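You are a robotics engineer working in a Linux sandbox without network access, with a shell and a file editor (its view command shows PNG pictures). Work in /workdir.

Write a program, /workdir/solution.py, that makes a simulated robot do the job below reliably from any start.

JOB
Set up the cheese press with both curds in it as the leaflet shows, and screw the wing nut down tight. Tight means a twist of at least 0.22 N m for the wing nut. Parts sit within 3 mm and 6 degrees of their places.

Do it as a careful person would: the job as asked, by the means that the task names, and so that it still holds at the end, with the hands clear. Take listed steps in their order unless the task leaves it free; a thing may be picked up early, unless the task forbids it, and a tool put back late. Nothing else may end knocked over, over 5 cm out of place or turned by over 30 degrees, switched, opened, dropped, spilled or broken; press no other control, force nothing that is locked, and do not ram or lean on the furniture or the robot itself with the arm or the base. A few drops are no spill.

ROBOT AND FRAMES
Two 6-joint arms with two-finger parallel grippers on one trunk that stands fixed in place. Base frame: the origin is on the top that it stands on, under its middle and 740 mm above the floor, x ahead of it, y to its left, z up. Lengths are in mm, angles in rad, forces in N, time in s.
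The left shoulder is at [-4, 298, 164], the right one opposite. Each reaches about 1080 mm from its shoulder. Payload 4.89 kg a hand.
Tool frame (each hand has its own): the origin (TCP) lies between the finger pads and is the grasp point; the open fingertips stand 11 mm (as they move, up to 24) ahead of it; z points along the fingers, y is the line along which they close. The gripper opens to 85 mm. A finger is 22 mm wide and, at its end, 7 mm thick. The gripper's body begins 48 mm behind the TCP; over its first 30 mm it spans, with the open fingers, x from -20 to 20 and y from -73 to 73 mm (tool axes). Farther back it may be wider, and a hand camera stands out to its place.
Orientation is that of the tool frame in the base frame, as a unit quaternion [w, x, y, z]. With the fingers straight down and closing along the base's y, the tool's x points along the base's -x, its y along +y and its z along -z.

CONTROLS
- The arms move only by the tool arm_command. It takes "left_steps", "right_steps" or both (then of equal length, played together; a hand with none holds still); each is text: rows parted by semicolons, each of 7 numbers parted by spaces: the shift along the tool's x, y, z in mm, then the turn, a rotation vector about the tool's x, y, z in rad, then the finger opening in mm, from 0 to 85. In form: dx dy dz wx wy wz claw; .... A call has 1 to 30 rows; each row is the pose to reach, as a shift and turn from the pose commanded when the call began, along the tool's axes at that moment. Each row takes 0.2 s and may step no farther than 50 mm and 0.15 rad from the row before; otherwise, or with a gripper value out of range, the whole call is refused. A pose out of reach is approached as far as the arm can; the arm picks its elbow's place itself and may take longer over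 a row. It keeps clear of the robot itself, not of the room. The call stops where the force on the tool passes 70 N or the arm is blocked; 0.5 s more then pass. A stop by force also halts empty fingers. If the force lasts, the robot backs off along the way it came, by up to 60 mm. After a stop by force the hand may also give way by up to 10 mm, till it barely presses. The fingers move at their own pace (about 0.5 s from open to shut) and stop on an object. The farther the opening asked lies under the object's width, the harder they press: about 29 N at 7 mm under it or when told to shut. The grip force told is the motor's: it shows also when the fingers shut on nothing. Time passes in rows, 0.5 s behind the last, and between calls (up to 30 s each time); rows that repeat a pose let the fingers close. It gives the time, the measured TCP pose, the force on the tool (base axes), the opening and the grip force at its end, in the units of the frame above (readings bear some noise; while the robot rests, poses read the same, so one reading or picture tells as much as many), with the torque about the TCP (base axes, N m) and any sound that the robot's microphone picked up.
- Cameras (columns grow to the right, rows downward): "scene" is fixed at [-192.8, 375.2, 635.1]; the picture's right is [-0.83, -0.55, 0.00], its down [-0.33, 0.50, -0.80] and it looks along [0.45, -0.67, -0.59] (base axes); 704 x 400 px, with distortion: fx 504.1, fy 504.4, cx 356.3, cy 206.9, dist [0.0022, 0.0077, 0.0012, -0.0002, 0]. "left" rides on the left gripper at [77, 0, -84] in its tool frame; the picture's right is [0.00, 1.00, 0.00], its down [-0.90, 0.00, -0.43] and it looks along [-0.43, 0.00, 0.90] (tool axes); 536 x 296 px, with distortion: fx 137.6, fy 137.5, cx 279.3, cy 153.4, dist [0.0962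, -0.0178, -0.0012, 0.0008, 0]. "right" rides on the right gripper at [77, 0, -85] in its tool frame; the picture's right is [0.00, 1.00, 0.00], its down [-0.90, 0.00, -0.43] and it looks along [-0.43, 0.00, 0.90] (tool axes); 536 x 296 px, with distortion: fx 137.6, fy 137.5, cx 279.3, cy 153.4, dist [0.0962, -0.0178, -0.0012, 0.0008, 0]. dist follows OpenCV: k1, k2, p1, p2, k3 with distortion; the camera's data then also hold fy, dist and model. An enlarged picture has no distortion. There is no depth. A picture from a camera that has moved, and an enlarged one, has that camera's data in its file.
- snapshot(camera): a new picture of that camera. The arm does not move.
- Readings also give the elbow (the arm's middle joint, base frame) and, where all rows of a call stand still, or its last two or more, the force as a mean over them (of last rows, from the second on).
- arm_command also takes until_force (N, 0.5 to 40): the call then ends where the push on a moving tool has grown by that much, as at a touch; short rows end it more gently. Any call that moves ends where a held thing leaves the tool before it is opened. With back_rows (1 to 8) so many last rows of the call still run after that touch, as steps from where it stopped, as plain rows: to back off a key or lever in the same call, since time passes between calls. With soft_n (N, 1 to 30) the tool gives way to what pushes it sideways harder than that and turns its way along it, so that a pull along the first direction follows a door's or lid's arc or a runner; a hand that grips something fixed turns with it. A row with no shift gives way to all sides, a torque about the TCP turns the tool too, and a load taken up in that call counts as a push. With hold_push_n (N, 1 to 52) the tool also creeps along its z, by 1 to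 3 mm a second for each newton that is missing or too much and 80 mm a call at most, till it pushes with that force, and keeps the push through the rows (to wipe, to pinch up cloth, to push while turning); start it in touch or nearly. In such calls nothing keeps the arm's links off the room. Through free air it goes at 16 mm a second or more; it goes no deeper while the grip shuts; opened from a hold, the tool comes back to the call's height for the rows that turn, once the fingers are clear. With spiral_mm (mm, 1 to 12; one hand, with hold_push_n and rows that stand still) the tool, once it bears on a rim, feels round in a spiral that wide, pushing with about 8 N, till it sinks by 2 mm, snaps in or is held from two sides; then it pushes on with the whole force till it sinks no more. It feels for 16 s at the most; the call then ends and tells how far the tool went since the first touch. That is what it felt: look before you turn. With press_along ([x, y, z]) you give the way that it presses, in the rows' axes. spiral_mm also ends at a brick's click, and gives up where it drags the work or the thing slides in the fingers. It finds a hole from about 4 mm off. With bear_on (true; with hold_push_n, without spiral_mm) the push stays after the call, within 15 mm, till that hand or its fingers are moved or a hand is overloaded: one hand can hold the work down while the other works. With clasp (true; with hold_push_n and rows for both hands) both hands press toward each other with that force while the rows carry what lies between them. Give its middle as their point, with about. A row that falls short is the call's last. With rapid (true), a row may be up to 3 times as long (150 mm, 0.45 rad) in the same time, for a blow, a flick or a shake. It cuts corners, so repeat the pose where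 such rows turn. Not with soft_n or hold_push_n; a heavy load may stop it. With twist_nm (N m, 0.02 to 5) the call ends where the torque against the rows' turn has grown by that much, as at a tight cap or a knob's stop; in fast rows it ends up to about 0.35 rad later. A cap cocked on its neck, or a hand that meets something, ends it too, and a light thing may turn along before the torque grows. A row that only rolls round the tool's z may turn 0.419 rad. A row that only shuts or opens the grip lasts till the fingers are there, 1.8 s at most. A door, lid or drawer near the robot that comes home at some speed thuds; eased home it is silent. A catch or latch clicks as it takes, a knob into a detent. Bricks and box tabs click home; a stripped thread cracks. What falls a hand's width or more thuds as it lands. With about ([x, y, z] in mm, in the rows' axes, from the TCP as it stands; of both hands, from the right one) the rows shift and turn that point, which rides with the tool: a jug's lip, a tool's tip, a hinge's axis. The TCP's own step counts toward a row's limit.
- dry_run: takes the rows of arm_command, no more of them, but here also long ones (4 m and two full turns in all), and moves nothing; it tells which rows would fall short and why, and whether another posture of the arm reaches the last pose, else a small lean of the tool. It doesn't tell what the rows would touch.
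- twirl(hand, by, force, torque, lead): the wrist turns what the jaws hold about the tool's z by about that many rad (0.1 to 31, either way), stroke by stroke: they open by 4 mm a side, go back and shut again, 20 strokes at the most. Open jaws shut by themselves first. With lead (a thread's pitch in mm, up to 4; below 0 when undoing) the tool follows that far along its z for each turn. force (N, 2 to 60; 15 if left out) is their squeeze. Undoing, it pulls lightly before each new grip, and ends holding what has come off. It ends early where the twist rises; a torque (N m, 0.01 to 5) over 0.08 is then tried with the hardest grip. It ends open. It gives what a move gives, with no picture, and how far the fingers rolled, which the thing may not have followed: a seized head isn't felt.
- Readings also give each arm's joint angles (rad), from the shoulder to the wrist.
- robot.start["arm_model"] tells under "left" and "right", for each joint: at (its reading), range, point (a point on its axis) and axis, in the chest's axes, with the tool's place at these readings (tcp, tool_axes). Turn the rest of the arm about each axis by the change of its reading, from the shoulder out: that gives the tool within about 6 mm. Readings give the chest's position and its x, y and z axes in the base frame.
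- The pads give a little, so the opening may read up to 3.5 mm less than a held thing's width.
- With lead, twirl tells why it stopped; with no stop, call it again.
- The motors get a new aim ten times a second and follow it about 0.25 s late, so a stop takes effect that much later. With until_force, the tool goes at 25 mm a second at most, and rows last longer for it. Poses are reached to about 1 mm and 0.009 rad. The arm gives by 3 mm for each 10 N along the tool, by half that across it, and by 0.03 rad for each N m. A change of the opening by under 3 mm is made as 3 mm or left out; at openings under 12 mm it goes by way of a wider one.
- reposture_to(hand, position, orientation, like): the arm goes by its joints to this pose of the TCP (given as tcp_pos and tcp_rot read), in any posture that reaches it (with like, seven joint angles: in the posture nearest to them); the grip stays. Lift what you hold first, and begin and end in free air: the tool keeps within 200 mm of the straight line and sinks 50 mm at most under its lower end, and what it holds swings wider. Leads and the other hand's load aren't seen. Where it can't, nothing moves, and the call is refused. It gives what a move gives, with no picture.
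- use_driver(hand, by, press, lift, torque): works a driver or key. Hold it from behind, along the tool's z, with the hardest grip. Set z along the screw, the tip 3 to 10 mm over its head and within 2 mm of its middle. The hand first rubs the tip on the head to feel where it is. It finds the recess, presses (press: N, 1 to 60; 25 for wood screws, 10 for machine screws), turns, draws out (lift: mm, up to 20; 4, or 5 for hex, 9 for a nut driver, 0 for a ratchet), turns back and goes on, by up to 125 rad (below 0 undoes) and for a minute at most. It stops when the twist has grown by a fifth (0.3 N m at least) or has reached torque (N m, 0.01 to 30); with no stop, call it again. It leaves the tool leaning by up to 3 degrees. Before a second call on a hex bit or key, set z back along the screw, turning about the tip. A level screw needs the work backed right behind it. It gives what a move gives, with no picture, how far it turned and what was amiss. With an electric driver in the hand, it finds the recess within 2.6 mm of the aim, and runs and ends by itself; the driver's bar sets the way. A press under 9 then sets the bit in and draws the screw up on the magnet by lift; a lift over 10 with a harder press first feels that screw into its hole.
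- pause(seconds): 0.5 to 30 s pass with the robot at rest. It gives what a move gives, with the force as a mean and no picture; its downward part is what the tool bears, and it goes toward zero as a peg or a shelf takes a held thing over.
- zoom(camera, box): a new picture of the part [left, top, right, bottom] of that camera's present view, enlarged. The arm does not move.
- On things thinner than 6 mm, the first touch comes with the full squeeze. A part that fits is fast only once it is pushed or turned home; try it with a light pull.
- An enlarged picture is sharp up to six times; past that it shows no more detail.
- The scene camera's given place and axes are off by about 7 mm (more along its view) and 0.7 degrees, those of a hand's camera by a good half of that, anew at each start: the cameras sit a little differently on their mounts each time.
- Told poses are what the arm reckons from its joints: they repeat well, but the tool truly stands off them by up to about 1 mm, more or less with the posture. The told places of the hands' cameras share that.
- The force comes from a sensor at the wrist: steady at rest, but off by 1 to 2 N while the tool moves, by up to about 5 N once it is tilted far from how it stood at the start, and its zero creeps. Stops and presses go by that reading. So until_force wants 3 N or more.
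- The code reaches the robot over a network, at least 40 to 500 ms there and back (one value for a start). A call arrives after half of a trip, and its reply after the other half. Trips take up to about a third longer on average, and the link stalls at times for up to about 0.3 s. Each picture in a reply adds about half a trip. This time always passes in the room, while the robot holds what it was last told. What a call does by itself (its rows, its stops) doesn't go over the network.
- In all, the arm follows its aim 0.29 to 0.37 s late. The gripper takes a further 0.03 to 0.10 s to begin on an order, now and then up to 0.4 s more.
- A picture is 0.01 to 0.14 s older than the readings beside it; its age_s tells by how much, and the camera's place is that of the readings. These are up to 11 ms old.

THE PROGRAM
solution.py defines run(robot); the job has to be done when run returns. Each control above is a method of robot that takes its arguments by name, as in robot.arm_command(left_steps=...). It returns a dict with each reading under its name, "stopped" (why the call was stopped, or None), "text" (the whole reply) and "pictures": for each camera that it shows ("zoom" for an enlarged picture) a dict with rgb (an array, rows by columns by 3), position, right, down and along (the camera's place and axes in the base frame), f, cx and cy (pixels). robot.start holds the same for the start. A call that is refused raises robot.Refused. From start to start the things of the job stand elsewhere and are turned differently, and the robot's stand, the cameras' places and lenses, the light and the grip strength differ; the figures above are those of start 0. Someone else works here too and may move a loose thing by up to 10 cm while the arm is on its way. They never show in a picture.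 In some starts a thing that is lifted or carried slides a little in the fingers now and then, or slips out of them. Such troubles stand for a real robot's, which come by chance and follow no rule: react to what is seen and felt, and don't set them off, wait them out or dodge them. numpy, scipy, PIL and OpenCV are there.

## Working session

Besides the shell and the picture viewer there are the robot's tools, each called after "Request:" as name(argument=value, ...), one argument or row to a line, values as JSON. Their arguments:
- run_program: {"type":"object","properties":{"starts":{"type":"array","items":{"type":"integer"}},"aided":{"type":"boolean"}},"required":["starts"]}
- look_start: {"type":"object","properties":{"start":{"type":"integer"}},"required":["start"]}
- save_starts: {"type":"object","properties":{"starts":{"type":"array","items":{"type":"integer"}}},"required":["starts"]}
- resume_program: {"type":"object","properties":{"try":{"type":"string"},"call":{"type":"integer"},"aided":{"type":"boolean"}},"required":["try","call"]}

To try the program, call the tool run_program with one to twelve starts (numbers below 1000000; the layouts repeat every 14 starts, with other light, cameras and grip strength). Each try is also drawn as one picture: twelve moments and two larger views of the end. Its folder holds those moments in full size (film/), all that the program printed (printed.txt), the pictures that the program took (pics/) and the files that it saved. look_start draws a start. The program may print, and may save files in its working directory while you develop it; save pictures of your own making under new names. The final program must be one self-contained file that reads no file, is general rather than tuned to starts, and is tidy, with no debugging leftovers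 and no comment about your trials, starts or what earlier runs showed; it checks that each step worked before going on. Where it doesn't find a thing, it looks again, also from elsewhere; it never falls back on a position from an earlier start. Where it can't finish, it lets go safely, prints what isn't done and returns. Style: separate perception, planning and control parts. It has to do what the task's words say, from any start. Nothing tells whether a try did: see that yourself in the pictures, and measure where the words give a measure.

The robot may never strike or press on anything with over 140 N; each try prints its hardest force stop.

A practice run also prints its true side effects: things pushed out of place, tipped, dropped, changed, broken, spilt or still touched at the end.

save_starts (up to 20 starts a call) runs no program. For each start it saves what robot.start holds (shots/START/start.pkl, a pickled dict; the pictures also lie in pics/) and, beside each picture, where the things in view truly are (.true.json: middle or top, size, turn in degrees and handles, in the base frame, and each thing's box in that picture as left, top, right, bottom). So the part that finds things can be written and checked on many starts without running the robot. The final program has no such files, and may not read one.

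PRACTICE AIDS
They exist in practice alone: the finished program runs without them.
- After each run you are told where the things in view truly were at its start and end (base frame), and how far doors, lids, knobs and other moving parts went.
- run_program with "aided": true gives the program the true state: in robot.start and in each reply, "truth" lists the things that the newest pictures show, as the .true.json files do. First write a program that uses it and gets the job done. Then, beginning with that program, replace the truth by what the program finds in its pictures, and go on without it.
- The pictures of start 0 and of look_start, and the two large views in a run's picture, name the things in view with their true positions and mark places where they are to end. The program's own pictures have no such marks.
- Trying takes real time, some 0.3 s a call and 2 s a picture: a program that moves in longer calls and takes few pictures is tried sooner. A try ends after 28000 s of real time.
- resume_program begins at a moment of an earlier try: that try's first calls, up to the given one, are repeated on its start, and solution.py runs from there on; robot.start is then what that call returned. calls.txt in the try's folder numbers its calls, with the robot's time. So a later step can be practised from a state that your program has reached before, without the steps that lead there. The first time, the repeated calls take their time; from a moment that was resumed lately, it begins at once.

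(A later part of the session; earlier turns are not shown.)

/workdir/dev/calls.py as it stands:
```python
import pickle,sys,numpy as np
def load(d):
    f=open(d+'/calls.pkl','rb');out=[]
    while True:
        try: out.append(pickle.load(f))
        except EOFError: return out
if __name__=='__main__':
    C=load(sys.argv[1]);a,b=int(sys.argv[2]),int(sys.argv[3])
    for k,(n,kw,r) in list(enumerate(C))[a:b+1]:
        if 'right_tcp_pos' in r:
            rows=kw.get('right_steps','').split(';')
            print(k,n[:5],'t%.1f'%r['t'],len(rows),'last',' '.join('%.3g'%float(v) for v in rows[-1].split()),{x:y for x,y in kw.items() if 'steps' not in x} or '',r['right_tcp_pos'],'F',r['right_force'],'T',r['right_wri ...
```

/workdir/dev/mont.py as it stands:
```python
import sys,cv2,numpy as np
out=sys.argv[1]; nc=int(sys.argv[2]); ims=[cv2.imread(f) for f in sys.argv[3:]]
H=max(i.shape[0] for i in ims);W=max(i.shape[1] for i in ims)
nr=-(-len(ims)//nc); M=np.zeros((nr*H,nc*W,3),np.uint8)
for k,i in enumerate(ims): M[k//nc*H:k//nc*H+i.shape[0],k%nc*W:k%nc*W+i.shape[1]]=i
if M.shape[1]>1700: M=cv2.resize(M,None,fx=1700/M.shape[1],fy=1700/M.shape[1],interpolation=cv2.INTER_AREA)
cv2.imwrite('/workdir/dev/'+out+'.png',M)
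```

```bash
cd /workdir/runs/032_start2; grep -v "find\|stock\|t=" log.txt | sed -n '9,200p' | cut -c1-210; python3 ../../dev/calls.py . 126 157 | cut -c1-190
```

```text
[#47] refit wing nut 2 [ 0.14  0.25 -0.53] -0.26 0.00 0.73
[#51] held [ 0.91 -0.07  0.74] [-0.38 -0.    0.22] 0.86
[#51] load wing nut [ 0.88 -0.07  0.66] [-0.38 -0.    0.22] 0.06 0.86 0.85
[#53] held [-0.08 -0.02 -0.02] [ 0.2  -0.    0.13] 0.85
[#53] load wing nut [-0.05 -0.02  0.01] [ 0.2  -0.    0.13] 0.06 0.85 0.85
[#53] aside [ 258.67 -190.5    11.06] 77.31
[#55] held [-0.31  0.02  0.27] [ 0.44 -0.    0.07] 0.85
[#55] load wing nut [-0.25  0.02  0.32] [ 0.44 -0.    0.07] 0.06 0.85 0.86
[#88] aside LIES [([261.0, -173.0, 8.0], 118, 0)]
[#92] refit wing nut 2 [-0.2   0.83 -0.97] -2.35 121.53 0.61
[#92] trouble
[#126] refit wing nut 2 [ 0.09  0.7  -1.07] 1.53 121.87 0.60
[#129] skim 0.15 [-0.5 -1.8  0.5]
[#132] held [1.69 0.41 0.37] [-0.28  0.15  0.09] 0.59
[#132] load wing nut [1.28 0.38 0.97] [-0.28  0.15  0.09] -0.69 0.59 0.59
[#134] held [ 0.05  0.02 -0.05] [0.23 0.16 0.09] 0.63
[#134] load wing nut [ 0.05 -0.01 -0.09] [0.23 0.16 0.09] -0.69 0.63 0.63
[#134] aside [ 260.   -190.85   11.27] 90.00
[#136] held [ 0.01 -0.01 -0.03] [-0.39  0.22  0.11] 0.68
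[#136] load wing nut [ 0.01 -0.05  0.04] [-0.39  0.22  0.11] -0.69 0.68 0.68
[#144] refit wing nut 2 [ 1.92  0.63 -0.97] -0.30 89.82 0.56
[#148] refit wing nut 2 [-0.    0.01 -0.34] 0.22 89.69 0.57
[#151] skim -1.37 [-0.6 -2.3  0.8]
[#154] slid [3.12 0.37 0.83] [-7.48  2.48  0.11] 0.60
[#154] load wing nut [2.33 0.43 1.74] [-7.48  2.48  0.11] 0.28 0.60 0.60
[#155] no grip [-0.43 -0.09 14.67] 35.60 0.30
[#157] trouble
[#191] refit wing nut 2 [-0.86  1.07 -2.5 ] -1.30 90.32 0.58
[#195] refit wing nut 2 [ 0.09  0.15 -0.32] 1.16 89.64 0.57
[#198] no grip [0.16 0.46 2.6 ] 33.80 4.90
[#200] trouble
[#234] refit wing nut 2 [-0.87  0.76 -2.76] -1.16 90.26 0.59
[#238] refit wing nut 2 [0.05 0.16 0.82] 0.77 89.92 0.57
[#242] no grip [0.64 0.73 1.99] 34.90 10.70
[#244] trouble
[#278] refit wing nut 2 [-0.31  1.09 -2.15] -0.02 89.83 0.60
[#282] refit wing nut 2 [-0.17  0.09  0.52] -0.15 89.86 0.57
[#285] skim -1.11 [-0.1 -2.5  0.9]
[#288] slid [2.74 0.29 1.64] [ 7.55 -2.7   0.08] 0.59
[#288] load wing nut [2.47 0.34 1.85] [ 7.55 -2.7   0.08] 1.19 0.59 0.59
[#289] no grip [ 0.02  0.02 11.33] 35.30 0.10
[#291] trouble
[#325] refit wing nut 2 [ 0.01  0.83 -1.09] -1.79 122.00 0.61
[#328] skim 0.15 [-0.1 -3.   0.1]
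[#330] no grip [ 0.31  0.03 -0.18] 35.30 0.00
[#332] trouble
127 arm_c t350.2 4 last -0.491 2.5 8.99 0.0445 0.00699 -0.00402 58  [261.3, -146.9, 56.3] F [-0.6, -1.2, -0.1] T [0.11, -0.07, 0.06] w 58.0 0.1 
128 arm_c t353.2 10 last 1.44 -0.124 32.4 1e-05 -1e-05 -0 58 {'until_force': 4.0} [260.3, -164.3, 29.6] F [-0.6, -1.4, 0.0] T [0.12, -0.06, 0.06] w 58.0 0.0 
129 arm_c t356.4 15 last -5.82 0.393 9.33 0 0 0 58 {'until_force': 3} [260.7, -164.3, 23.4] F [-0.5, -1.8, 0.5] T [0.18, -0.06, 0.05] w 58.0 0.0 stopped in row 11 
130 arm_c t358.0 3 last 1.66 -0.112 -2.65 0 0 0 58  [260.5, -164.3, 26.4] F [-0.3, -1.5, -0.3] T [0.11, -0.05, 0.04] w 58.0 0.2 
131 arm_c t360.2 2 last 0 0 0 0 0 0 35  [260.4, -164.3, 26.3] F [-0.4, -1.2, 0.0] T [0.08, -0.05, 0.05] w 43.6 32.6 
133 arm_c t362.8 5 last 8.46 -0.6 -13.4 0 -4e-05 -0 35  [260.1, -164.8, 42.8] F [-0.4, -1.8, -0.5] T [0.15, -0.06, 0.04] w 43.6 32.5 
135 arm_c t380.9 12 last 15.2 -1.42 8.49 -0.00216 -0.559 -0.114 35  [260.1, -182.3, 43.2] F [0.1, 0.0, 0.0] T [-0.03, 0.01, 0.03] w 43.6 32.1 
137 arm_c t383.3 4 last -0.00098 0.0115 4.42 0 0 0 35  [260.1, -182.6, 39.0] F [-0.1, 0.1, -0.3] T [-0.05, -0.01, 0.01] w 43.6 32.8 
138 arm_c t386.4 11 last -0.00242 0.0284 11 0 0 0 35 {'until_force': 3} [260.2, -182.1, 29.6] F [-0.3, -0.1, 0.3] T [0.0, -0.05, 0.03] w 43.6 32.7 stopped in row 11 
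139 arm_c t388.0 2 last 0 0 0 0 0 0 55  [260.2, -182.1, 29.5] F [-0.3, -0.1, 0.1] T [-0.02, -0.04, 0.02] w 55.4 0.1 
140 arm_c t390.1 6 last 0.0066 -0.0774 -30 0 0 0 55  [260.2, -182.3, 59.7] F [-0.3, -0.5, -0.6] T [0.04, -0.05, -0.01] w 55.4 0.1 
141 arm_c t394.5 10 last 23 0.271 2.91 -0.00567 0.777 0.00695 58  [260.7, -205.1, 57.0] F [-0.7, -2.0, 0.0] T [0.17, -0.09, 0.07] w 58.3 0.0 
143 arm_c t397.1 5 last -49.9 0.14 -49 -2e-05 2e-05 5e-05 58  [260.1, -135.4, 56.5] F [-0.7, -2.3, -0.2] T [0.2, -0.08, 0.09] w 58.7 0.1 
145 arm_c t401.6 5 last 49.5 -1.84 49.2 -0.0045 -0.00971 0.00465 58  [261.4, -205.3, 56.7] F [-0.7, -2.2, 0.4] T [0.22, -0.07, 0.08] w 58.3 0.1 
147 arm_c t404.2 5 last -50.4 -0.0818 -48.6 -2e-05 1e-05 -2e-05 58  [262.5, -135.4, 56.8] F [-1.1, -2.6, -0.1] T [0.21, -0.12, 0.11] w 58.7 0.0 
149 arm_c t407.0 4 last 1.11 0.101 8.88 0.0012 -0.00221 -0.00295 58  [262.7, -142.6, 51.2] F [-0.8, -2.1, -0.2] T [0.17, -0.09, 0.11] w 58.3 0.0 
150 arm_c t410.0 10 last 1.96 0.079 32.8 1e-05 0 -6e-05 58 {'until_force': 4.0} [261.6, -165.9, 28.6] F [-0.6, -2.2, 0.7] T [0.26, -0.06, 0.09] w 58.3 0.0 
151 arm_c t413.2 15 last -7.62 -0.0127 7.93 0 0 0 58 {'until_force': 3} [262.0, -166.0, 21.4] F [-0.6, -2.3, 0.8] T [0.2, -0.07, 0.09] w 58.7 0.0 stopped in row 11 
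152 arm_c t414.8 3 last 1.92 0.0032 -1.99 0 0 0 58  [262.1, -166.2, 24.4] F [-0.8, -2.0, 0.0] T [0.16, -0.09, 0.1] w 58.7 0.0 
153 arm_c t416.9 2 last 0 0 0 0 0 0 35  [262.0, -166.0, 24.7] F [-1.4, -2.6, 3.7] T [0.1, -0.12, 0.07] w 42.8 32.1 
155 arm_c t419.1 6 last 12 0.0131 -12.5 -1e-05 -2e-05 -5e-05 35  [261.7, -166.5, 40.2] F [-0.9, -2.0, -0.1] T [0.16, -0.11, 0.08] w 35.6 0.3 stopped in row 4 (
156 arm_c t420.7 2 last 0 0 0 0 0 0 58  [261.6, -166.4, 40.1] F [-0.7, -2.3, -0.3] T [0.17, -0.1, 0.08] w 58.3 0.1 
157 arm_c t422.7 5 last 0 0 -45 0 0 0 58  [261.9, -135.4, 72.8] F [-1.1, -2.4, -0.3] T [0.18, -0.13, 0.11] w 58.3 0.1 
```

```bash
cd /workdir/runs/032_start2; python3 ../../dev/mont.py a 3 $(ls v*_load_nut.jpg); ls v*_load_nut.jpg
```

```text
v051_load_nut.jpg
v053_load_nut.jpg
v055_load_nut.jpg
v132_load_nut.jpg
v134_load_nut.jpg
v136_load_nut.jpg
v154_load_nut.jpg
v288_load_nut.jpg
```

View /workdir/dev/a.png

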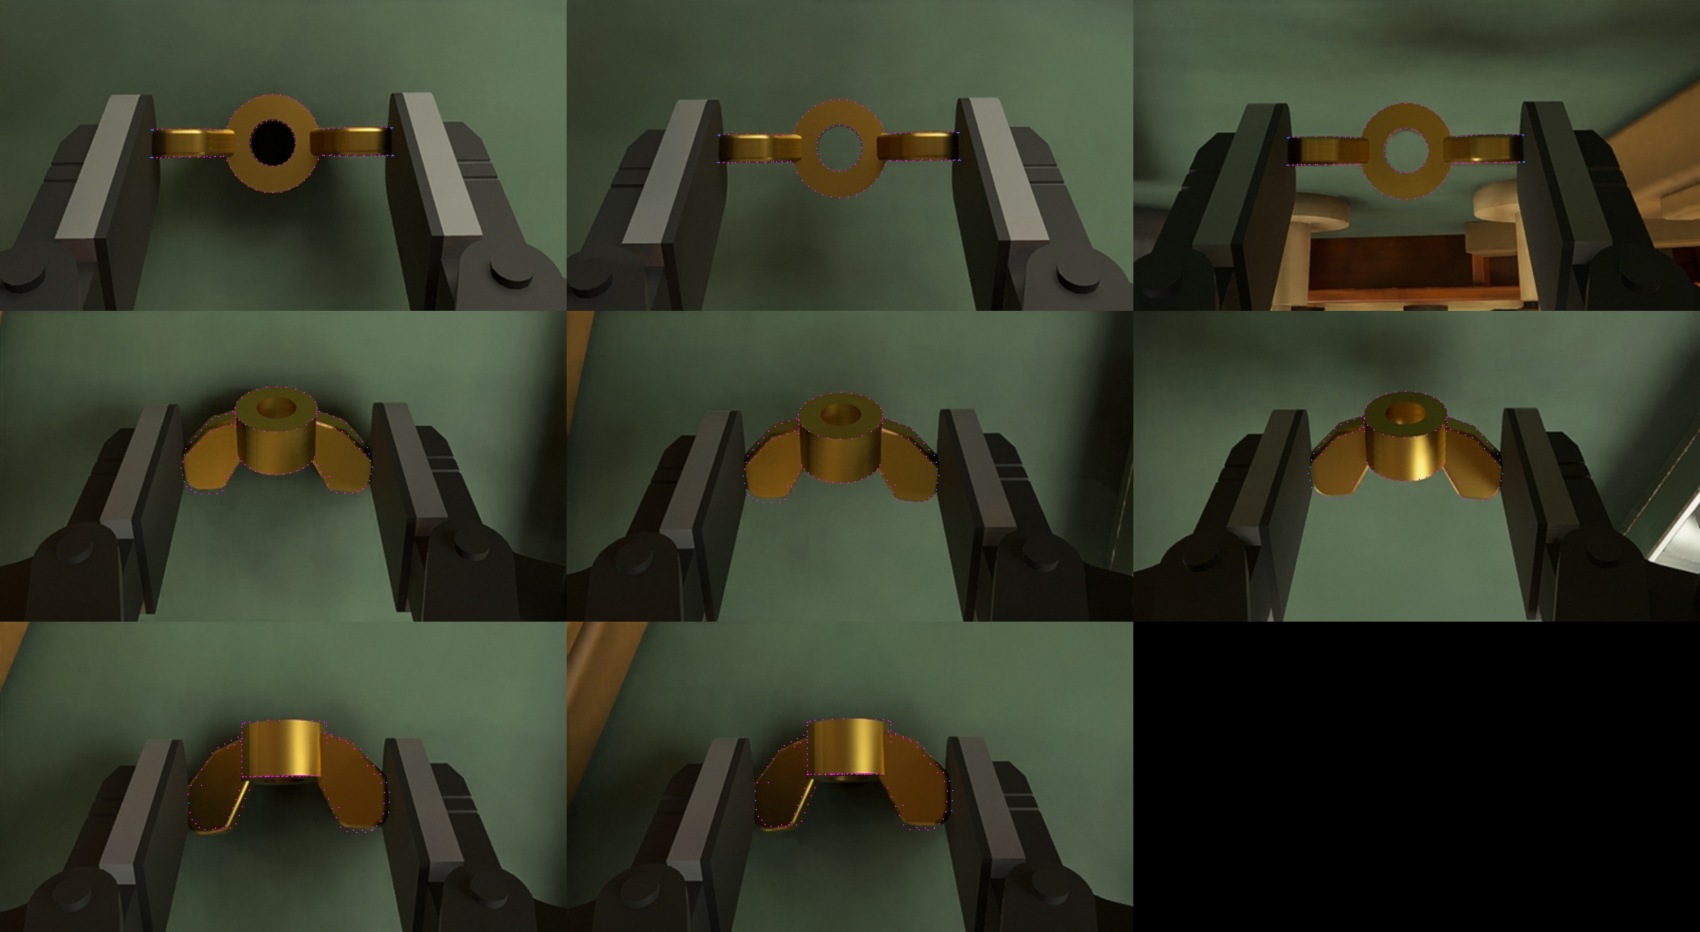

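```bash
cd /workdir/runs/032_start2; grep "grasp" log.txt | cut -c1-200; python3 ../../dev/calls.py . 326 331 | cut -c1-190; cd ../032_start5;  grep -v "find [^c]\|find c[hr]\|stock\| t=" log.txt | sed -n '12,75p' | cut -c1-170;  python3 ../../dev/mont.py a 4 v10[13]_load_curd.jpg v14[59]_load_curd.jpg v151_load* v23[047]_load_curd.jpg; python3 ../../dev/mont.py b 1 ../../dev/a.png v271_refit_curd.jpg; ls v*curd.jpg | tr '\n' ' '
```

```text
[#43] grasp wing nut Hold(width=43, opening=58, point=(0, 0, 16), bite=3, cost=0.0, aside=0.0, heading=1.5707963267948966) 37.24 2.53 False
[#88] grasp wing nut Hold(width=43, opening=58, point=(0, 0, 16), bite=3, cost=2, aside=8, heading=np.float64(-1.574517145708435)) 71.62 6.37 False
[#122] grasp wing nut Hold(width=43, opening=58, point=(0, 0, 16), bite=3, cost=2, aside=8, heading=np.float64(1.5707963267948966)) 89.95 6.54 False
[#140] grasp wing nut Hold(width=43, opening=58, point=(0, 0, 16), bite=5.5, cost=0, aside=5.5, heading=np.float64(-1.5753970746812835)) 45.84 3.41 False
[#144] grasp wing nut Hold(width=43, opening=58, point=(0, 0, 16), bite=5.5, cost=0, aside=5.5, heading=np.float64(1.2130580841654766)) 45.84 3.47 False
[#187] grasp wing nut Hold(width=43, opening=58, point=(0, 0, 16), bite=5.5, cost=0, aside=5.5, heading=np.float64(1.3094471937514938)) 45.84 3.59 False
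[#191] grasp wing nut Hold(width=43, opening=58, point=(0, 0, 16), bite=3, cost=2, aside=8, heading=np.float64(-1.8682148731712775)) 45.84 5.25 False
[#230] grasp wing nut Hold(width=43, opening=58, point=(0, 0, 16), bite=5.5, cost=0, aside=5.5, heading=np.float64(-1.8216257636572852)) 45.84 3.64 False
[#234] grasp wing nut Hold(width=43, opening=58, point=(0, 0, 16), bite=3, cost=2, aside=8, heading=np.float64(1.2841450988603553)) 45.84 5.42 False
[#274] grasp wing nut Hold(width=43, opening=58, point=(0, 0, 16), bite=5.5, cost=0, aside=5.5, heading=np.float64(1.3179613086424626)) 45.84 3.79 False
[#278] grasp wing nut Hold(width=43, opening=58, point=(0, 0, 16), bite=5.5, cost=0, aside=5.5, heading=np.float64(-1.9420846176515414)) 45.84 3.79 False
[#321] grasp wing nut Hold(width=43, opening=58, point=(0, 0, 16), bite=3, cost=2, aside=8, heading=np.float64(1.5707963267948966)) 71.62 6.67 False
326 arm_c t878.0 4 last -0.587 -2.47 8.97 -0.0421 0.00892 -0.00163 58  [272.0, -132.9, 46.6] F [-0.1, -2.9, -0.1] T [0.23, -0.02, 0.01] w 58.0 0.0 
327 arm_c t881.0 10 last 2.33 0.0713 33.2 -0.00023 0.00015 0.00013 58 {'until_force': 4.0} [268.8, -159.7, 27.3] F [-0.2, -3.0, 0.0] T [0.23, -0.03, 0.02] w 58.0 0.1 
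328 arm_c t883.7 15 last -8.47 -0.311 7.01 0 0 0 58 {'until_force': 3} [268.7, -159.4, 21.7] F [-0.1, -3.0, 0.1] T [0.15, -0.01, -0.01] w 58.0 0.0 stopped in row 9 (
329 arm_c t885.3 3 last 1.95 0.0715 -1.61 0 0 0 58  [269.0, -159.6, 23.7] F [0.3, -3.1, -0.6] T [0.19, 0.01, -0.05] w 58.0 0.0 
330 arm_c t887.0 2 last 0 0 0 0 0 0 35  [269.5, -160.1, 23.9] F [-0.7, -3.1, -0.5] T [0.2, -0.06, 0.07] w 35.3 0.0 
331 arm_c t888.5 2 last 0 0 0 0 0 0 58  [269.5, -160.1, 23.9] F [-0.4, -2.9, -0.2] T [0.21, -0.05, 0.05] w 58.0 0.1 
[#51] held [ 1.28 -0.47  0.4 ] [ 0.07 -0.05  0.1 ] 0.75
[#51] load curd [ 0.99 -0.5   0.79] [ 0.07 -0.05  0.1 ] -0.48 0.75 0.76
[#53] held [0.26 0.   0.21] [0.02 0.56 0.1 ] 0.76
[#53] load curd [ 0.09 -0.    0.09] [0.02 0.56 0.1 ] -0.48 0.76 0.76
[#53] aside [ 300.67 -103.42   29.46] 85.94
[#55] slid [-1.08  0.23 -1.05] [-0.21 -9.53  0.08] 0.71
[#55] load curd [1.53 0.28 1.26] [-0.21 -9.53  0.08] -0.48 0.71 0.71
[#55] aside [ 300.45 -104.53   32.43] 94.06
[#57] held [-0.09 -0.01 -0.06] [-0.08 -0.25  0.08] 0.71
[#57] load curd [-0.03  0.02  0.01] [-0.08 -0.25  0.08] -0.48 0.71 0.71
[#92] find curd 0.70@[444, 111, 21] 0.59@[278, -101, 28] 0.34@[279, -100, 23] 0.00@[443, 109, 25]
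[#92] aside LIES [([444.0, 111.0, 21.0], 0, 0), ([278.0, -101.0, 28.0], 90, -90)]
[#92] grasp curd Hold(width=55, opening=76, point=(0, 0, 21), bite=8, cost=0.0, aside=0.0, heading=0.0) 54.43 2.92 False
[#96] refit curd 2 [ 0.02 -0.38 -1.16] -115.08 90.56 0.76
[#100] held [-0.41  0.17  0.37] [-0.02  0.38 -0.  ] 0.72
[#100] load curd [-0.18  0.18 -0.14] [-0.02  0.38 -0.  ] 0.50 0.72 0.72
[#103] slid [-1.71  0.03 -1.2 ] [ -0.1  -28.36   0.09] 0.70
[#103] load curd [2.14 0.04 8.34] [ -0.1  -28.36   0.09] 0.50 0.70 0.70
[#103] aside [286.33 -89.07  17.11] 36.96
[#107] held [-0.07 -0.59  0.62] [ 0.05 -0.09  0.03] 0.07
[#107] trouble
[#137] find curd 0.70@[444, 111, 21] 0.52@[317, -125, 28] 0.39@[442, 109, 30] 0.30@[313, -124, 27]
[#137] grasp curd Hold(width=55, opening=62, point=(0, 0, 21), bite=8, cost=3.0, aside=0.0, heading=0.0) 71.62 6.95 False
[#141] refit curd 2 [ 0.04 -0.26 -0.7 ] -179.67 90.52 0.75
[#145] held [-0.64 -0.07  0.37] [ 0.1   0.15 -0.  ] 0.78
[#145] load curd [-0.25 -0.11 -0.2 ] [ 0.1   0.15 -0.  ] 0.65 0.78 0.78
[#149] slid [ 0.34  0.05 -1.73] [ -0.08 -17.05  -0.01] 0.69
[#149] load curd [1.43 0.11 4.4 ] [ -0.08 -17.05  -0.01] 0.65 0.69 0.69
[#149] aside [286.29 -89.05  17.11] 36.96
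[#151] held [-0.14 -0.07  0.2 ] [-0.26 -0.48  0.02] 0.79
[#151] load curd [-0.14  0.03  0.38] [-0.26 -0.48  0.02] 0.65 0.79 0.79
[#157] grasp curd Hold(width=55, opening=76, point=(0, 0, 35), bite=5, cost=0.0, aside=0.0, heading=0.0) 0.00 0.26 True
[#161] refit curd 2 [-1.97  1.03 -0.27] 0.00 0.00 0.81
[#165] held [ 1.64  0.03 -1.41] [0.06 1.19 0.01] 0.74
[#165] load curd [0.18 0.   0.12] [0.06 1.19 0.01] -1.84 0.74 0.75
[#167] held [-0.49  0.01  0.25] [ 0.04 -0.39 -0.  ] 0.73
[#167] load curd [-0.34 -0.    0.24] [ 0.04 -0.39 -0.  ] -1.84 0.73 0.73
[#167] aside [ 280.  -100.     2.5] 0.00
[#169] held [-0.15  0.04  0.05] [ 0.05 -0.14 -0.  ] 0.76
[#169] load curd [-0.1   0.02  0.04] [ 0.05 -0.14 -0.  ] -1.84 0.76 0.76
[#175] aside HARNESS lays curd
[#175] grasp curd Hold(width=55, opening=76, point=(0, 0, 21), bite=8, cost=0.0, aside=0.0, heading=0.0) 37.24 2.36 False
[#179] refit curd 2 [ 0.01  0.1  -0.3 ] 0.00 0.00 0.84
[#183] held [1.04 0.29 0.33] [-0.02  0.33 -0.04] 0.78
[#183] load curd [0.7  0.3  0.56] [-0.02  0.33 -0.04] -0.38 0.78 0.79
[#185] held [0.22 0.   0.25] [ 0.01  0.52 -0.04] 0.78
[#185] load curd [ 0.07 -0.    0.13] [ 0.01  0.52 -0.04] -0.38 0.78 0.79
[#185] aside [ 300.95 -100.1    29.46] 85.94
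[#187] slid [ 0.55 -0.28  0.85] [ 0.06 -2.62 -0.03] 0.72
[#187] load curd [ 1.31 -0.3   1.44] [ 0.06 -2.62 -0.03] -0.38 0.72 0.74
[#222] find curd 0.69@[444, 111, 21] 0.57@[279, -99, 27] 0.41@[443, 109, 31] 0.33@[280, -99, 22]
[#222] aside LIES [([444.0, 111.0, 21.0], 0, 0), ([279.0, -99.0, 27.0], 90, -90)]
[#222] grasp curd Hold(width=55, opening=76, point=(0, 0, 21), bite=8, cost=0.0, aside=0.0, heading=0.0) 54.43 2.83 False
[#226] refit curd 2 [ 0.45 -0.47 -1.32] -177.66 90.51 0.70
[#230] held [-0.52 -0.09  0.09] [0.05 0.19 0.  ] 0.73
[#230] load curd [-0.34 -0.11 -0.26] [0.05 0.19 0.  ] 0.37 0.73 0.74
[#234] slid [-2.9   0.06 -3.14] [  0.17 -38.34  -0.05] 0.64
[#234] load curd [ 1.04  0.05 10.08] [  0.17 -38.34  -0.05] 0.37 0.64 0.64
[#234] aside [286.28 -89.04  17.11] 36.96
[#237] slid [ 7.24 -0.06  2.82] [0.02 4.96 0.  ] 0.12
[#237] trouble
[#267] find curd 0.71@[444, 111, 21] 0.32@[306, -126, 21] 0.31@[310, -126, 34] 0.00@[443, 109, 24]
[#267] grasp curd Hold(width=55, opening=76, point=(0, 0, 35), bite=5, cost=0.0, aside=0.0, heading=0.0) 0.00 0.30 True
[#271] refit curd 2 [-0.3   1.5  -0.62] 0.00 0.00 0.17
v047_refit_curd.jpg v051_load_curd.jpg v053_load_curd.jpg v055_load_curd.jpg v057_load_curd.jpg v096_refit_curd.jpg v100_load_curd.jpg v103_load_curd.jpg v141_refit_curd.jpg v145_load_curd.jpg v149_load_curd.jpg v151_load_curd.jpg v161_refit_curd.jpg v165_load_curd.jpg v167_load_curd.jpg v169_load_curd.jpg v179_refit_curd.jpg v183_load_curd.jpg v185_load_curd.jpg v187_load_curd.jpg v226_refit_curd.jpg v230_load_curd.jpg v234_load_curd.jpg v271_refit_curd.jpg v304_refit_curd.jpg v337_refit_curd.jpg v370_refit_curd.jpg v403_refit_curd.jpg Traceback (most recent call last):
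  File "/workdir/runs/032_start5/../../dev/mont.py", line 3, in <module>
    H=max(i.shape[0] for i in ims);W=max(i.shape[1] for i in ims)
  File "/workdir/runs/032_start5/../../dev/mont.py", line 3, in <genexpr>
    H=max(i.shape[0] for i in ims);W=max(i.shape[1] for i in ims)
          ^^^^^^^
AttributeError: 'NoneType' object has no attribute 'shape'
```

```bash
cd /workdir; ls; wc -l src/*; cat src/s0_geometry.py
```

```text
dev
pics
runs
shots
solution.py
src
start0
   330 src/s0_geometry.py
   238 src/s1a_fit.py
   250 src/s1b_scan.py
   102 src/s2a_arm.py
   358 src/s2b_plan.py
   162 src/s3_control.py
   659 src/s4_job.py
  2099 total
"""Assemble the cheese press as its leaflet shows and screw the wing nut tight.

The right hand does the work and looks with its own camera; the left one stands aside.
Lengths are in mm and angles in rad. A pose is a 4 x 4 matrix in the base frame.

    GEOMETRY    poses and the shapes of the kit and the hand
    PERCEPTION  finding the parts and fitting their outlines to pictures
    PLANNING    arm kinematics, clearances, grasps and paths
    CONTROL     moving, gripping, feeling and taking pictures
    THE JOB     the leaflet's steps, each with its check
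"""
import collections
import contextlib
import copy
import functools
import itertools
from dataclasses import dataclass, field, replace

import cv2
import numpy as np
from scipy import ndimage
from scipy.spatial import cKDTree
from scipy.spatial.transform import Rotation

# ======================================================================================
# GEOMETRY
# ======================================================================================

PI = np.pi
X, Y, Z = np.eye(3)


def shift(x=0.0, y=0.0, z=0.0):
    pose = np.eye(4)
    pose[:3, 3] = x, y, z
    return pose


def turn(rotation_vector):
    pose = np.eye(4)
    pose[:3, :3] = cv2.Rodrigues(np.array(rotation_vector, float))[0]
    return pose


def placed(position, yaw=0.0):
    return shift(*position) @ turn(Z * yaw)


def inverse(pose):
    result = np.eye(4)
    result[:3, :3] = pose[:3, :3].T
    result[:3, 3] = -pose[:3, :3].T @ pose[:3, 3]
    return result


def apply(pose, points):
    return np.asarray(points, float) @ pose[:3, :3].T + pose[:3, 3]


def rotation_of(pose):
    return Rotation.from_matrix(pose[:3, :3]).as_rotvec()


def yaw_of(pose):
    return np.arctan2(pose[1, 0], pose[0, 0])


def lean_of(pose):
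    """The angle between the pose's z and the vertical."""
    return np.arccos(np.clip(pose[2, 2], -1, 1))


def wrapped(angle, period=2 * PI):
    return (angle + period / 2) % period - period / 2


def length(vectors):
    return np.linalg.norm(vectors, axis=-1)


def unit(vectors):
    return vectors / (length(vectors)[..., None] + 1e-12)


def flat_gap(pose, other):
    return length(pose[:2, 3] - other[:2, 3])


def between(start, end, share):
    """The pose at that share of the straight way from start to end."""
    pose = start @ turn(rotation_of(inverse(start) @ end) * share)
    pose[:3, 3] = start[:3, 3] + share * (end[:3, 3] - start[:3, 3])
    return pose


def tool_down(position, heading, tilt=0.0):
    """A hand that points down, with its camera looking toward heading; tilt raises that look."""
    return placed(position, heading) @ turn(Y * (PI - tilt))


class Solid:
    """A union of boxes (x0, x1, y0, y1, z0, z1) and upright tubes (x, y, bore, radius, z0, z1)."""

    def __init__(self, boxes=(), tubes=()):
        boxes = np.sort(np.array(boxes, float).reshape(-1, 3, 2), axis=2)
        self.low, self.high = boxes[..., 0], boxes[..., 1]
        self.tubes = np.array(tubes, float).reshape(-1, 6)
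        around = [[(x - r, x + r), (y - r, y + r), (z0, z1)] for x, y, _, r, z0, z1 in self.tubes]
        self.corners = np.array([corner for box in [*boxes, *around] for corner in itertools.product(*box)])
        self.bounds = self.corners.min(axis=0), self.corners.max(axis=0)

    def distance(self, points):
        """How far each point lies outside; below zero inside."""
        points = points[:, None]
        over = np.maximum(self.low - points, points - self.high)
        x, y, bore, radius, z0, z1 = self.tubes.T
        radial = np.hypot(points[..., 0] - x, points[..., 1] - y)
        ring = np.stack([np.maximum(radial - radius, np.where(bore > 0, bore - radial, -radius)),
                         np.maximum(z0 - points[..., 2], points[..., 2] - z1)], axis=-1)
        gaps = [length(np.maximum(d, 0)) + np.minimum(d.max(axis=-1), 0) for d in (over, ring)]
        return np.hstack(gaps).min(axis=1)

    def hides(self, points, eye, grow):
        """Whether the solid, grown by that much, stands between each point and the eye."""
        points = points[:, None]
        ray = eye - points + 1e-7
        a, b = (self.low - grow - points) / ray, (self.high + grow - points) / ray
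        enter, leave = np.minimum(a, b).max(axis=-1), np.maximum(a, b).min(axis=-1)
        hidden = (np.maximum(enter, 0) < np.minimum(leave, 1)).any(axis=1)

        x, y, bore, radius, z0, z1 = self.tubes.T
        a, b = (z0 - grow - points[..., 2]) / ray[..., 2], (z1 + grow - points[..., 2]) / ray[..., 2]
        dx, dy = points[..., 0] - x, points[..., 1] - y
        square = ray[..., 0] ** 2 + ray[..., 1] ** 2
        nearest = -(dx * ray[..., 0] + dy * ray[..., 1]) / square
        miss = (dx ** 2 + dy ** 2) / square - nearest ** 2
        outer = np.sqrt(np.maximum((radius + grow) ** 2 / square - miss, 0))
        inner = np.sqrt(np.maximum(np.where(bore > 0, bore - grow, 0) ** 2 / square - miss, 0))
        enter = np.maximum(np.maximum(np.minimum(a, b), nearest - outer), 0)
        leave = np.minimum(np.minimum(np.maximum(a, b), nearest + outer), 1)
        through_bore = (nearest - inner <= enter) & (leave <= nearest + inner)
        return hidden | ((enter < leave) & ~through_bore).any(axis=1)

    def surface(self, spacing):
        def span(a, b):
            return np.linspace(a, b, int(np.ceil((b - a) / spacing)) + 1)

        points = []
        for low, high in zip(self.low, self.high):
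            grid = np.stack(np.meshgrid(*map(span, low, high)), axis=-1).reshape(-1, 3)
            points.append(grid[((grid == low) | (grid == high)).any(axis=1)])
        for x, y, bore, radius, z0, z1 in self.tubes:
            for r, z in itertools.product(span(bore, radius), span(z0, z1)):
                if r == radius or z in (z0, z1):
                    points.append(ring(r, z, x, y, count=int(2 * PI * r / spacing) + 3)[0])
        return np.vstack(points)


def ring(radius, z, x=0.0, y=0.0, count=None):
    """Points and tangents along a level circle."""
    angle = np.linspace(0, 2 * PI, count or int(np.clip(2.5 * radius, 24, 56)), endpoint=False)
    cos, sin, zero = np.cos(angle), np.sin(angle), np.zeros_like(angle)
    return np.c_[x + radius * cos, y + radius * sin, z + zero], np.c_[-sin, cos, zero]


def line(start, end, count=None):
    start, end = np.array(start, float), np.array(end, float)
    count = count or int(np.clip(1.6 * np.sqrt(length(end - start)), 3, 24))
    share = (np.arange(count)[:, None] + 0.5) / count
    return start + share * (end - start), np.tile(unit(end - start), (count, 1))


def rectangle(half_x, half_y, z):
    corners = [(half_x, half_y, z), (-half_x, half_y, z), (-half_x, -half_y, z), (half_x, -half_y, z)]
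    return [line(corners[k - 1], corners[k]) for k in range(4)]


def block(half_x, half_y, z0, z1):
    uprights = [line((sx * half_x, sy * half_y, z0), (sx * half_x, sy * half_y, z1))
                for sx in (-1, 1) for sy in (-1, 1)]
    return rectangle(half_x, half_y, z0) + rectangle(half_x, half_y, z1) + uprights


class Shape:
    """A part in its own frame: it stands on z = 0 and its long side lies along x.

    edges are its sharp edges, posts its upright cylinders (radius, z0, z1), whose outline depends
    on the eye. It looks the same again after a turn by period; 0 means that it is round. A
    reversible part is the same upside down.
    """

    def __init__(self, name, solid, edges, posts=(), period=0.0, reversible=False):
        self.name, self.solid, self.posts, self.period, self.reversible = name, solid, posts, period, reversible
        self.points = np.vstack([points for points, _ in edges])
        self.tangents = np.vstack([tangents for _, tangents in edges])
        self.cloud = solid.surface(5.0)
        self.height = self.cloud[:, 2].max()
        self.radius = length(self.cloud[:, :2]).max()
        self.scale = np.ones(3)

    def squeezed(self, width):
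        """The same shape, with its outline pressed to that width along y."""
        shape = copy.copy(self)
        shape.scale = np.array([1, width / (2 * self.radius), 1])
        return shape

    def upended(self, pose):
        """The pose with the shape's top and bottom swapped."""
        return pose @ shift(z=self.height) @ turn(Y * PI)

    def guises(self, pose):
        """All poses that put the shape where this one does."""
        if not self.period and lean_of(pose) > 0.02:
            pose = pose @ turn(Z * np.arctan2(pose[2, 1], pose[2, 0]))
        return [end @ turn(Z * spin) for end in (pose, self.upended(pose))[:1 + self.reversible]
                for spin in np.arange(0, 2 * PI - 0.01, self.period or PI / 12)]

    def outline(self, eye):
        """The edge points and their tangents that an eye at that place sees."""
        edges, eye = [(self.points, self.tangents)], eye / self.scale
        bearing, away = np.arctan2(eye[1], eye[0]), length(eye[:2])
        for radius, z0, z1 in self.posts:
            if away > 1.2 * radius:
                for side in bearing + np.array([-1, 1]) * np.arccos(radius / away):
                    x, y = radius * np.cos(side), radius * np.sin(side)
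                    edges.append(line((x, y, z0), (x, y, z1), int(3 * np.sqrt(z1 - z0))))
        points, tangents = (np.vstack(column) for column in zip(*edges))
        seen = ~self.solid.hides(points, eye, -0.12)
        return points[seen] * self.scale, unit(tangents[seen] * self.scale)


def wing_edges():
    profile = [(9, 2.2), (15.3, 5), (21.8, 13.5), (21.2, 19.5), (18.5, 22), (13, 22), (9, 13)]
    return [line((end * x0, side, z0), (end * x1, side, z1))
            for end in (-1, 1) for side in (-2.4, 2.4)
            for (x0, z0), (x1, z1) in zip(profile, profile[1:])]


BOARD_TOP, RAIL_TOP, ROD_TOP, ROD_RADIUS, PITCH = 24.0, 30.0, 180.0, 4.0, 1.25
PAN_FLOOR, MOULD_FLOOR, SEAT_OFFSET, FOLLOWER_SHOULDER = 4.0, 3.0, 52.0, 44.0

PRESS = Shape("press base",
              Solid([(-110, 110, -55, 55, 0, BOARD_TOP), (-70, 70, 43, 51, BOARD_TOP, RAIL_TOP),
                     (-70, 70, -51, -43, BOARD_TOP, RAIL_TOP)], [(0, 0, 0, ROD_RADIUS, BOARD_TOP, ROD_TOP - 1)]),
              block(110, 55, 0, BOARD_TOP) + [ring(3.05, ROD_TOP)]
              + [line((-70, y, RAIL_TOP), (70, y, RAIL_TOP)) for y in (-51, -43, 43, 51)],
              [(ROD_RADIUS, BOARD_TOP + 8, ROD_TOP - 2)], PI)
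ROD_END = Shape("rod", Solid(tubes=[(0, 0, 0, ROD_RADIUS, -40, -1.8), (0, 0, 0, 3.05, -2, 0)]),
                [ring(3.05, 0, count=32), ring(ROD_RADIUS, -1.8, count=32)], [(ROD_RADIUS, -40, -2)])
PAN = Shape("whey pan",
            Solid([(-94, 94, -42, 42, 0, PAN_FLOOR), (-94, 94, 40, 42, 0, 16), (-94, 94, -42, -40, 0, 16),
                   (92, 94, -42, 42, 0, 16), (-94, -92, -42, 42, 0, 16)],
                  [(side * SEAT_OFFSET, 0, 34.5, 36.5, 0, 10) for side in (-1, 1)]),
            block(94, 42, 0, 16) + rectangle(92, 40, 16) + [ring(4.75, PAN_FLOOR, count=32)]
            + [ring(radius, 10, side * SEAT_OFFSET, count=32) for side in (-1, 1) for radius in (34.5, 36.5)],
            period=PI)
MOULD = Shape("cheese mould", Solid(tubes=[(0, 0, 29.5, 32.5, 0, 62), (0, 0, 0, 32.5, 0, MOULD_FLOOR)]),
              [ring(32.5, 62), ring(29.5, 62), ring(32.5, 0)], [(32.5, 0, 62)])
CURD = Shape("curd", Solid(tubes=[(0, 0, 0, 27.4, 4, 38), (0, 0, 0, 24.4, 0, 42)]),
             [ring(24.4, 42), ring(27.4, 38), ring(27.4, 4), ring(24.4, 0)], [(27.4, 4, 38)], reversible=True)
FOLLOWER = Shape("follower",
                 Solid(tubes=[(0, 0, 0, 28.5, 0, 10), (0, 0, 0, 11, 10, FOLLOWER_SHOULDER),
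                              (0, 0, 0, 3.9, FOLLOWER_SHOULDER, 51), (0, 0, 0, 2.3, 51, 54)]),
                 [ring(28.5, 0), ring(28.5, 10), ring(11, 10), ring(11, FOLLOWER_SHOULDER), ring(2.3, 54, count=10)],
                 [(11, 10, FOLLOWER_SHOULDER), (3.9, FOLLOWER_SHOULDER, 50)])
BAR = Shape("crossbar", Solid([(-80, 80, -15, 15, 0, 16)]),
            block(80, 15, 0, 16) + [ring(4.7, 16)] + [ring(5.3, 16, side * SEAT_OFFSET) for side in (-1, 1)],
            period=PI, reversible=True)
SPRING = Shape("spring", Solid(tubes=[(0, 0, 6.2, 9.4, 1, 29), (0, 0, 7.3, 8.3, 0, 30)]),
               [ring(9.4, 29), ring(6.2, 29), ring(9.4, 1), ring(6.2, 1)], [(9.4, 1, 29)], reversible=True)
WASHER = Shape("washer", Solid(tubes=[(0, 0, 4.5, 14, 0, 4)]),
               [ring(14, 4, count=48), ring(4.5, 4), ring(14, 0)], reversible=True)
NUT = Shape("wing nut",
            Solid([(end * x0, end * x1, -2.3, 2.3, z0, z1) for end in (-1, 1)
                   for x0, x1, z0, z1 in ((8, 15, 5, 13), (13, 21, 13, 21.7), (10.5, 18, 9, 17))],
                  [(0, 0, 4.2, 9, 0, 11)]),
            [ring(9, 11, count=36), ring(4.2, 11), ring(9, 0)] + wing_edges(), [(9, 0, 11)], PI)
PEG_BLOCK = Shape("peg block", Solid([(-50, 50, -22, 22, 0, 10)]), block(50, 22, 0, 10), period=PI)
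SLATE = Shape("slate", Solid([(-78, 78, -36, 36, 0, 8)]), block(78, 36, 0, 8), period=PI)

OPEN = 85.0


def finger_reach(opening):
    """How far the fingertips stand ahead of the TCP: they swing on links as they close."""
    return np.sqrt(57.15 ** 2 - (opening / 2 - 4.9) ** 2) - 32.3


@functools.lru_cache(maxsize=None)
def gripper(opening):
    """Solids in the tool frame: the fingertips, the rest of the hand, and what the camera sees of it."""
    half, tip = opening / 2, finger_reach(opening)

    def pairs(*finger):
        return [(-x, x, side * max(half + y0, 0), side * min(half + y1, 73), z0, z1)
                for side in (-1, 1) for x, y0, y1, z0, z1 in finger]

    tips = pairs((11, 0, 7, tip - 38, tip), (7.5, 7, 13, tip - 40, tip - 6))
    links = pairs((15, 0, 16, tip - 50, tip - 38), (15, 0, 33, tip - 62, tip - 44), (20, -8, 42, -62, tip - 61))
    body = [(-20, 20, -73, 73, -100, -52), (-59, -30, -20, 20, -125, -82),
            (62, 102, -20, 20, -122, -82), (30, 70, -12, 12, -125, -104)]
    return Solid(tips), Solid(links + body, [(0, 0, 0, 39, -160, -98)]), Solid(tips + links + body[:1])


@dataclass(eq=False)
class Part:
    shape: Shape
    pose: np.ndarray
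    match: float = 0.0   # the share of its outline that the last pictures showed where it is thought to be

    @property
    def middle(self):
        return apply(self.pose, Z * self.shape.height / 2)

    @property
    def cloud(self):
        return apply(self.pose, self.shape.cloud)

    @property
    def screen(self):
        return self.shape.solid, self.pose

    @property
    def underside(self):
        return self.cloud[:, 2].min()

    @property
    def tipped(self):
        """Whether it lies on its side or stands on its head."""
        return all(pose[2, 2] < 0.75 for pose in (self.pose, self.shape.upended(self.pose))[:1 + self.shape.reversible])
```

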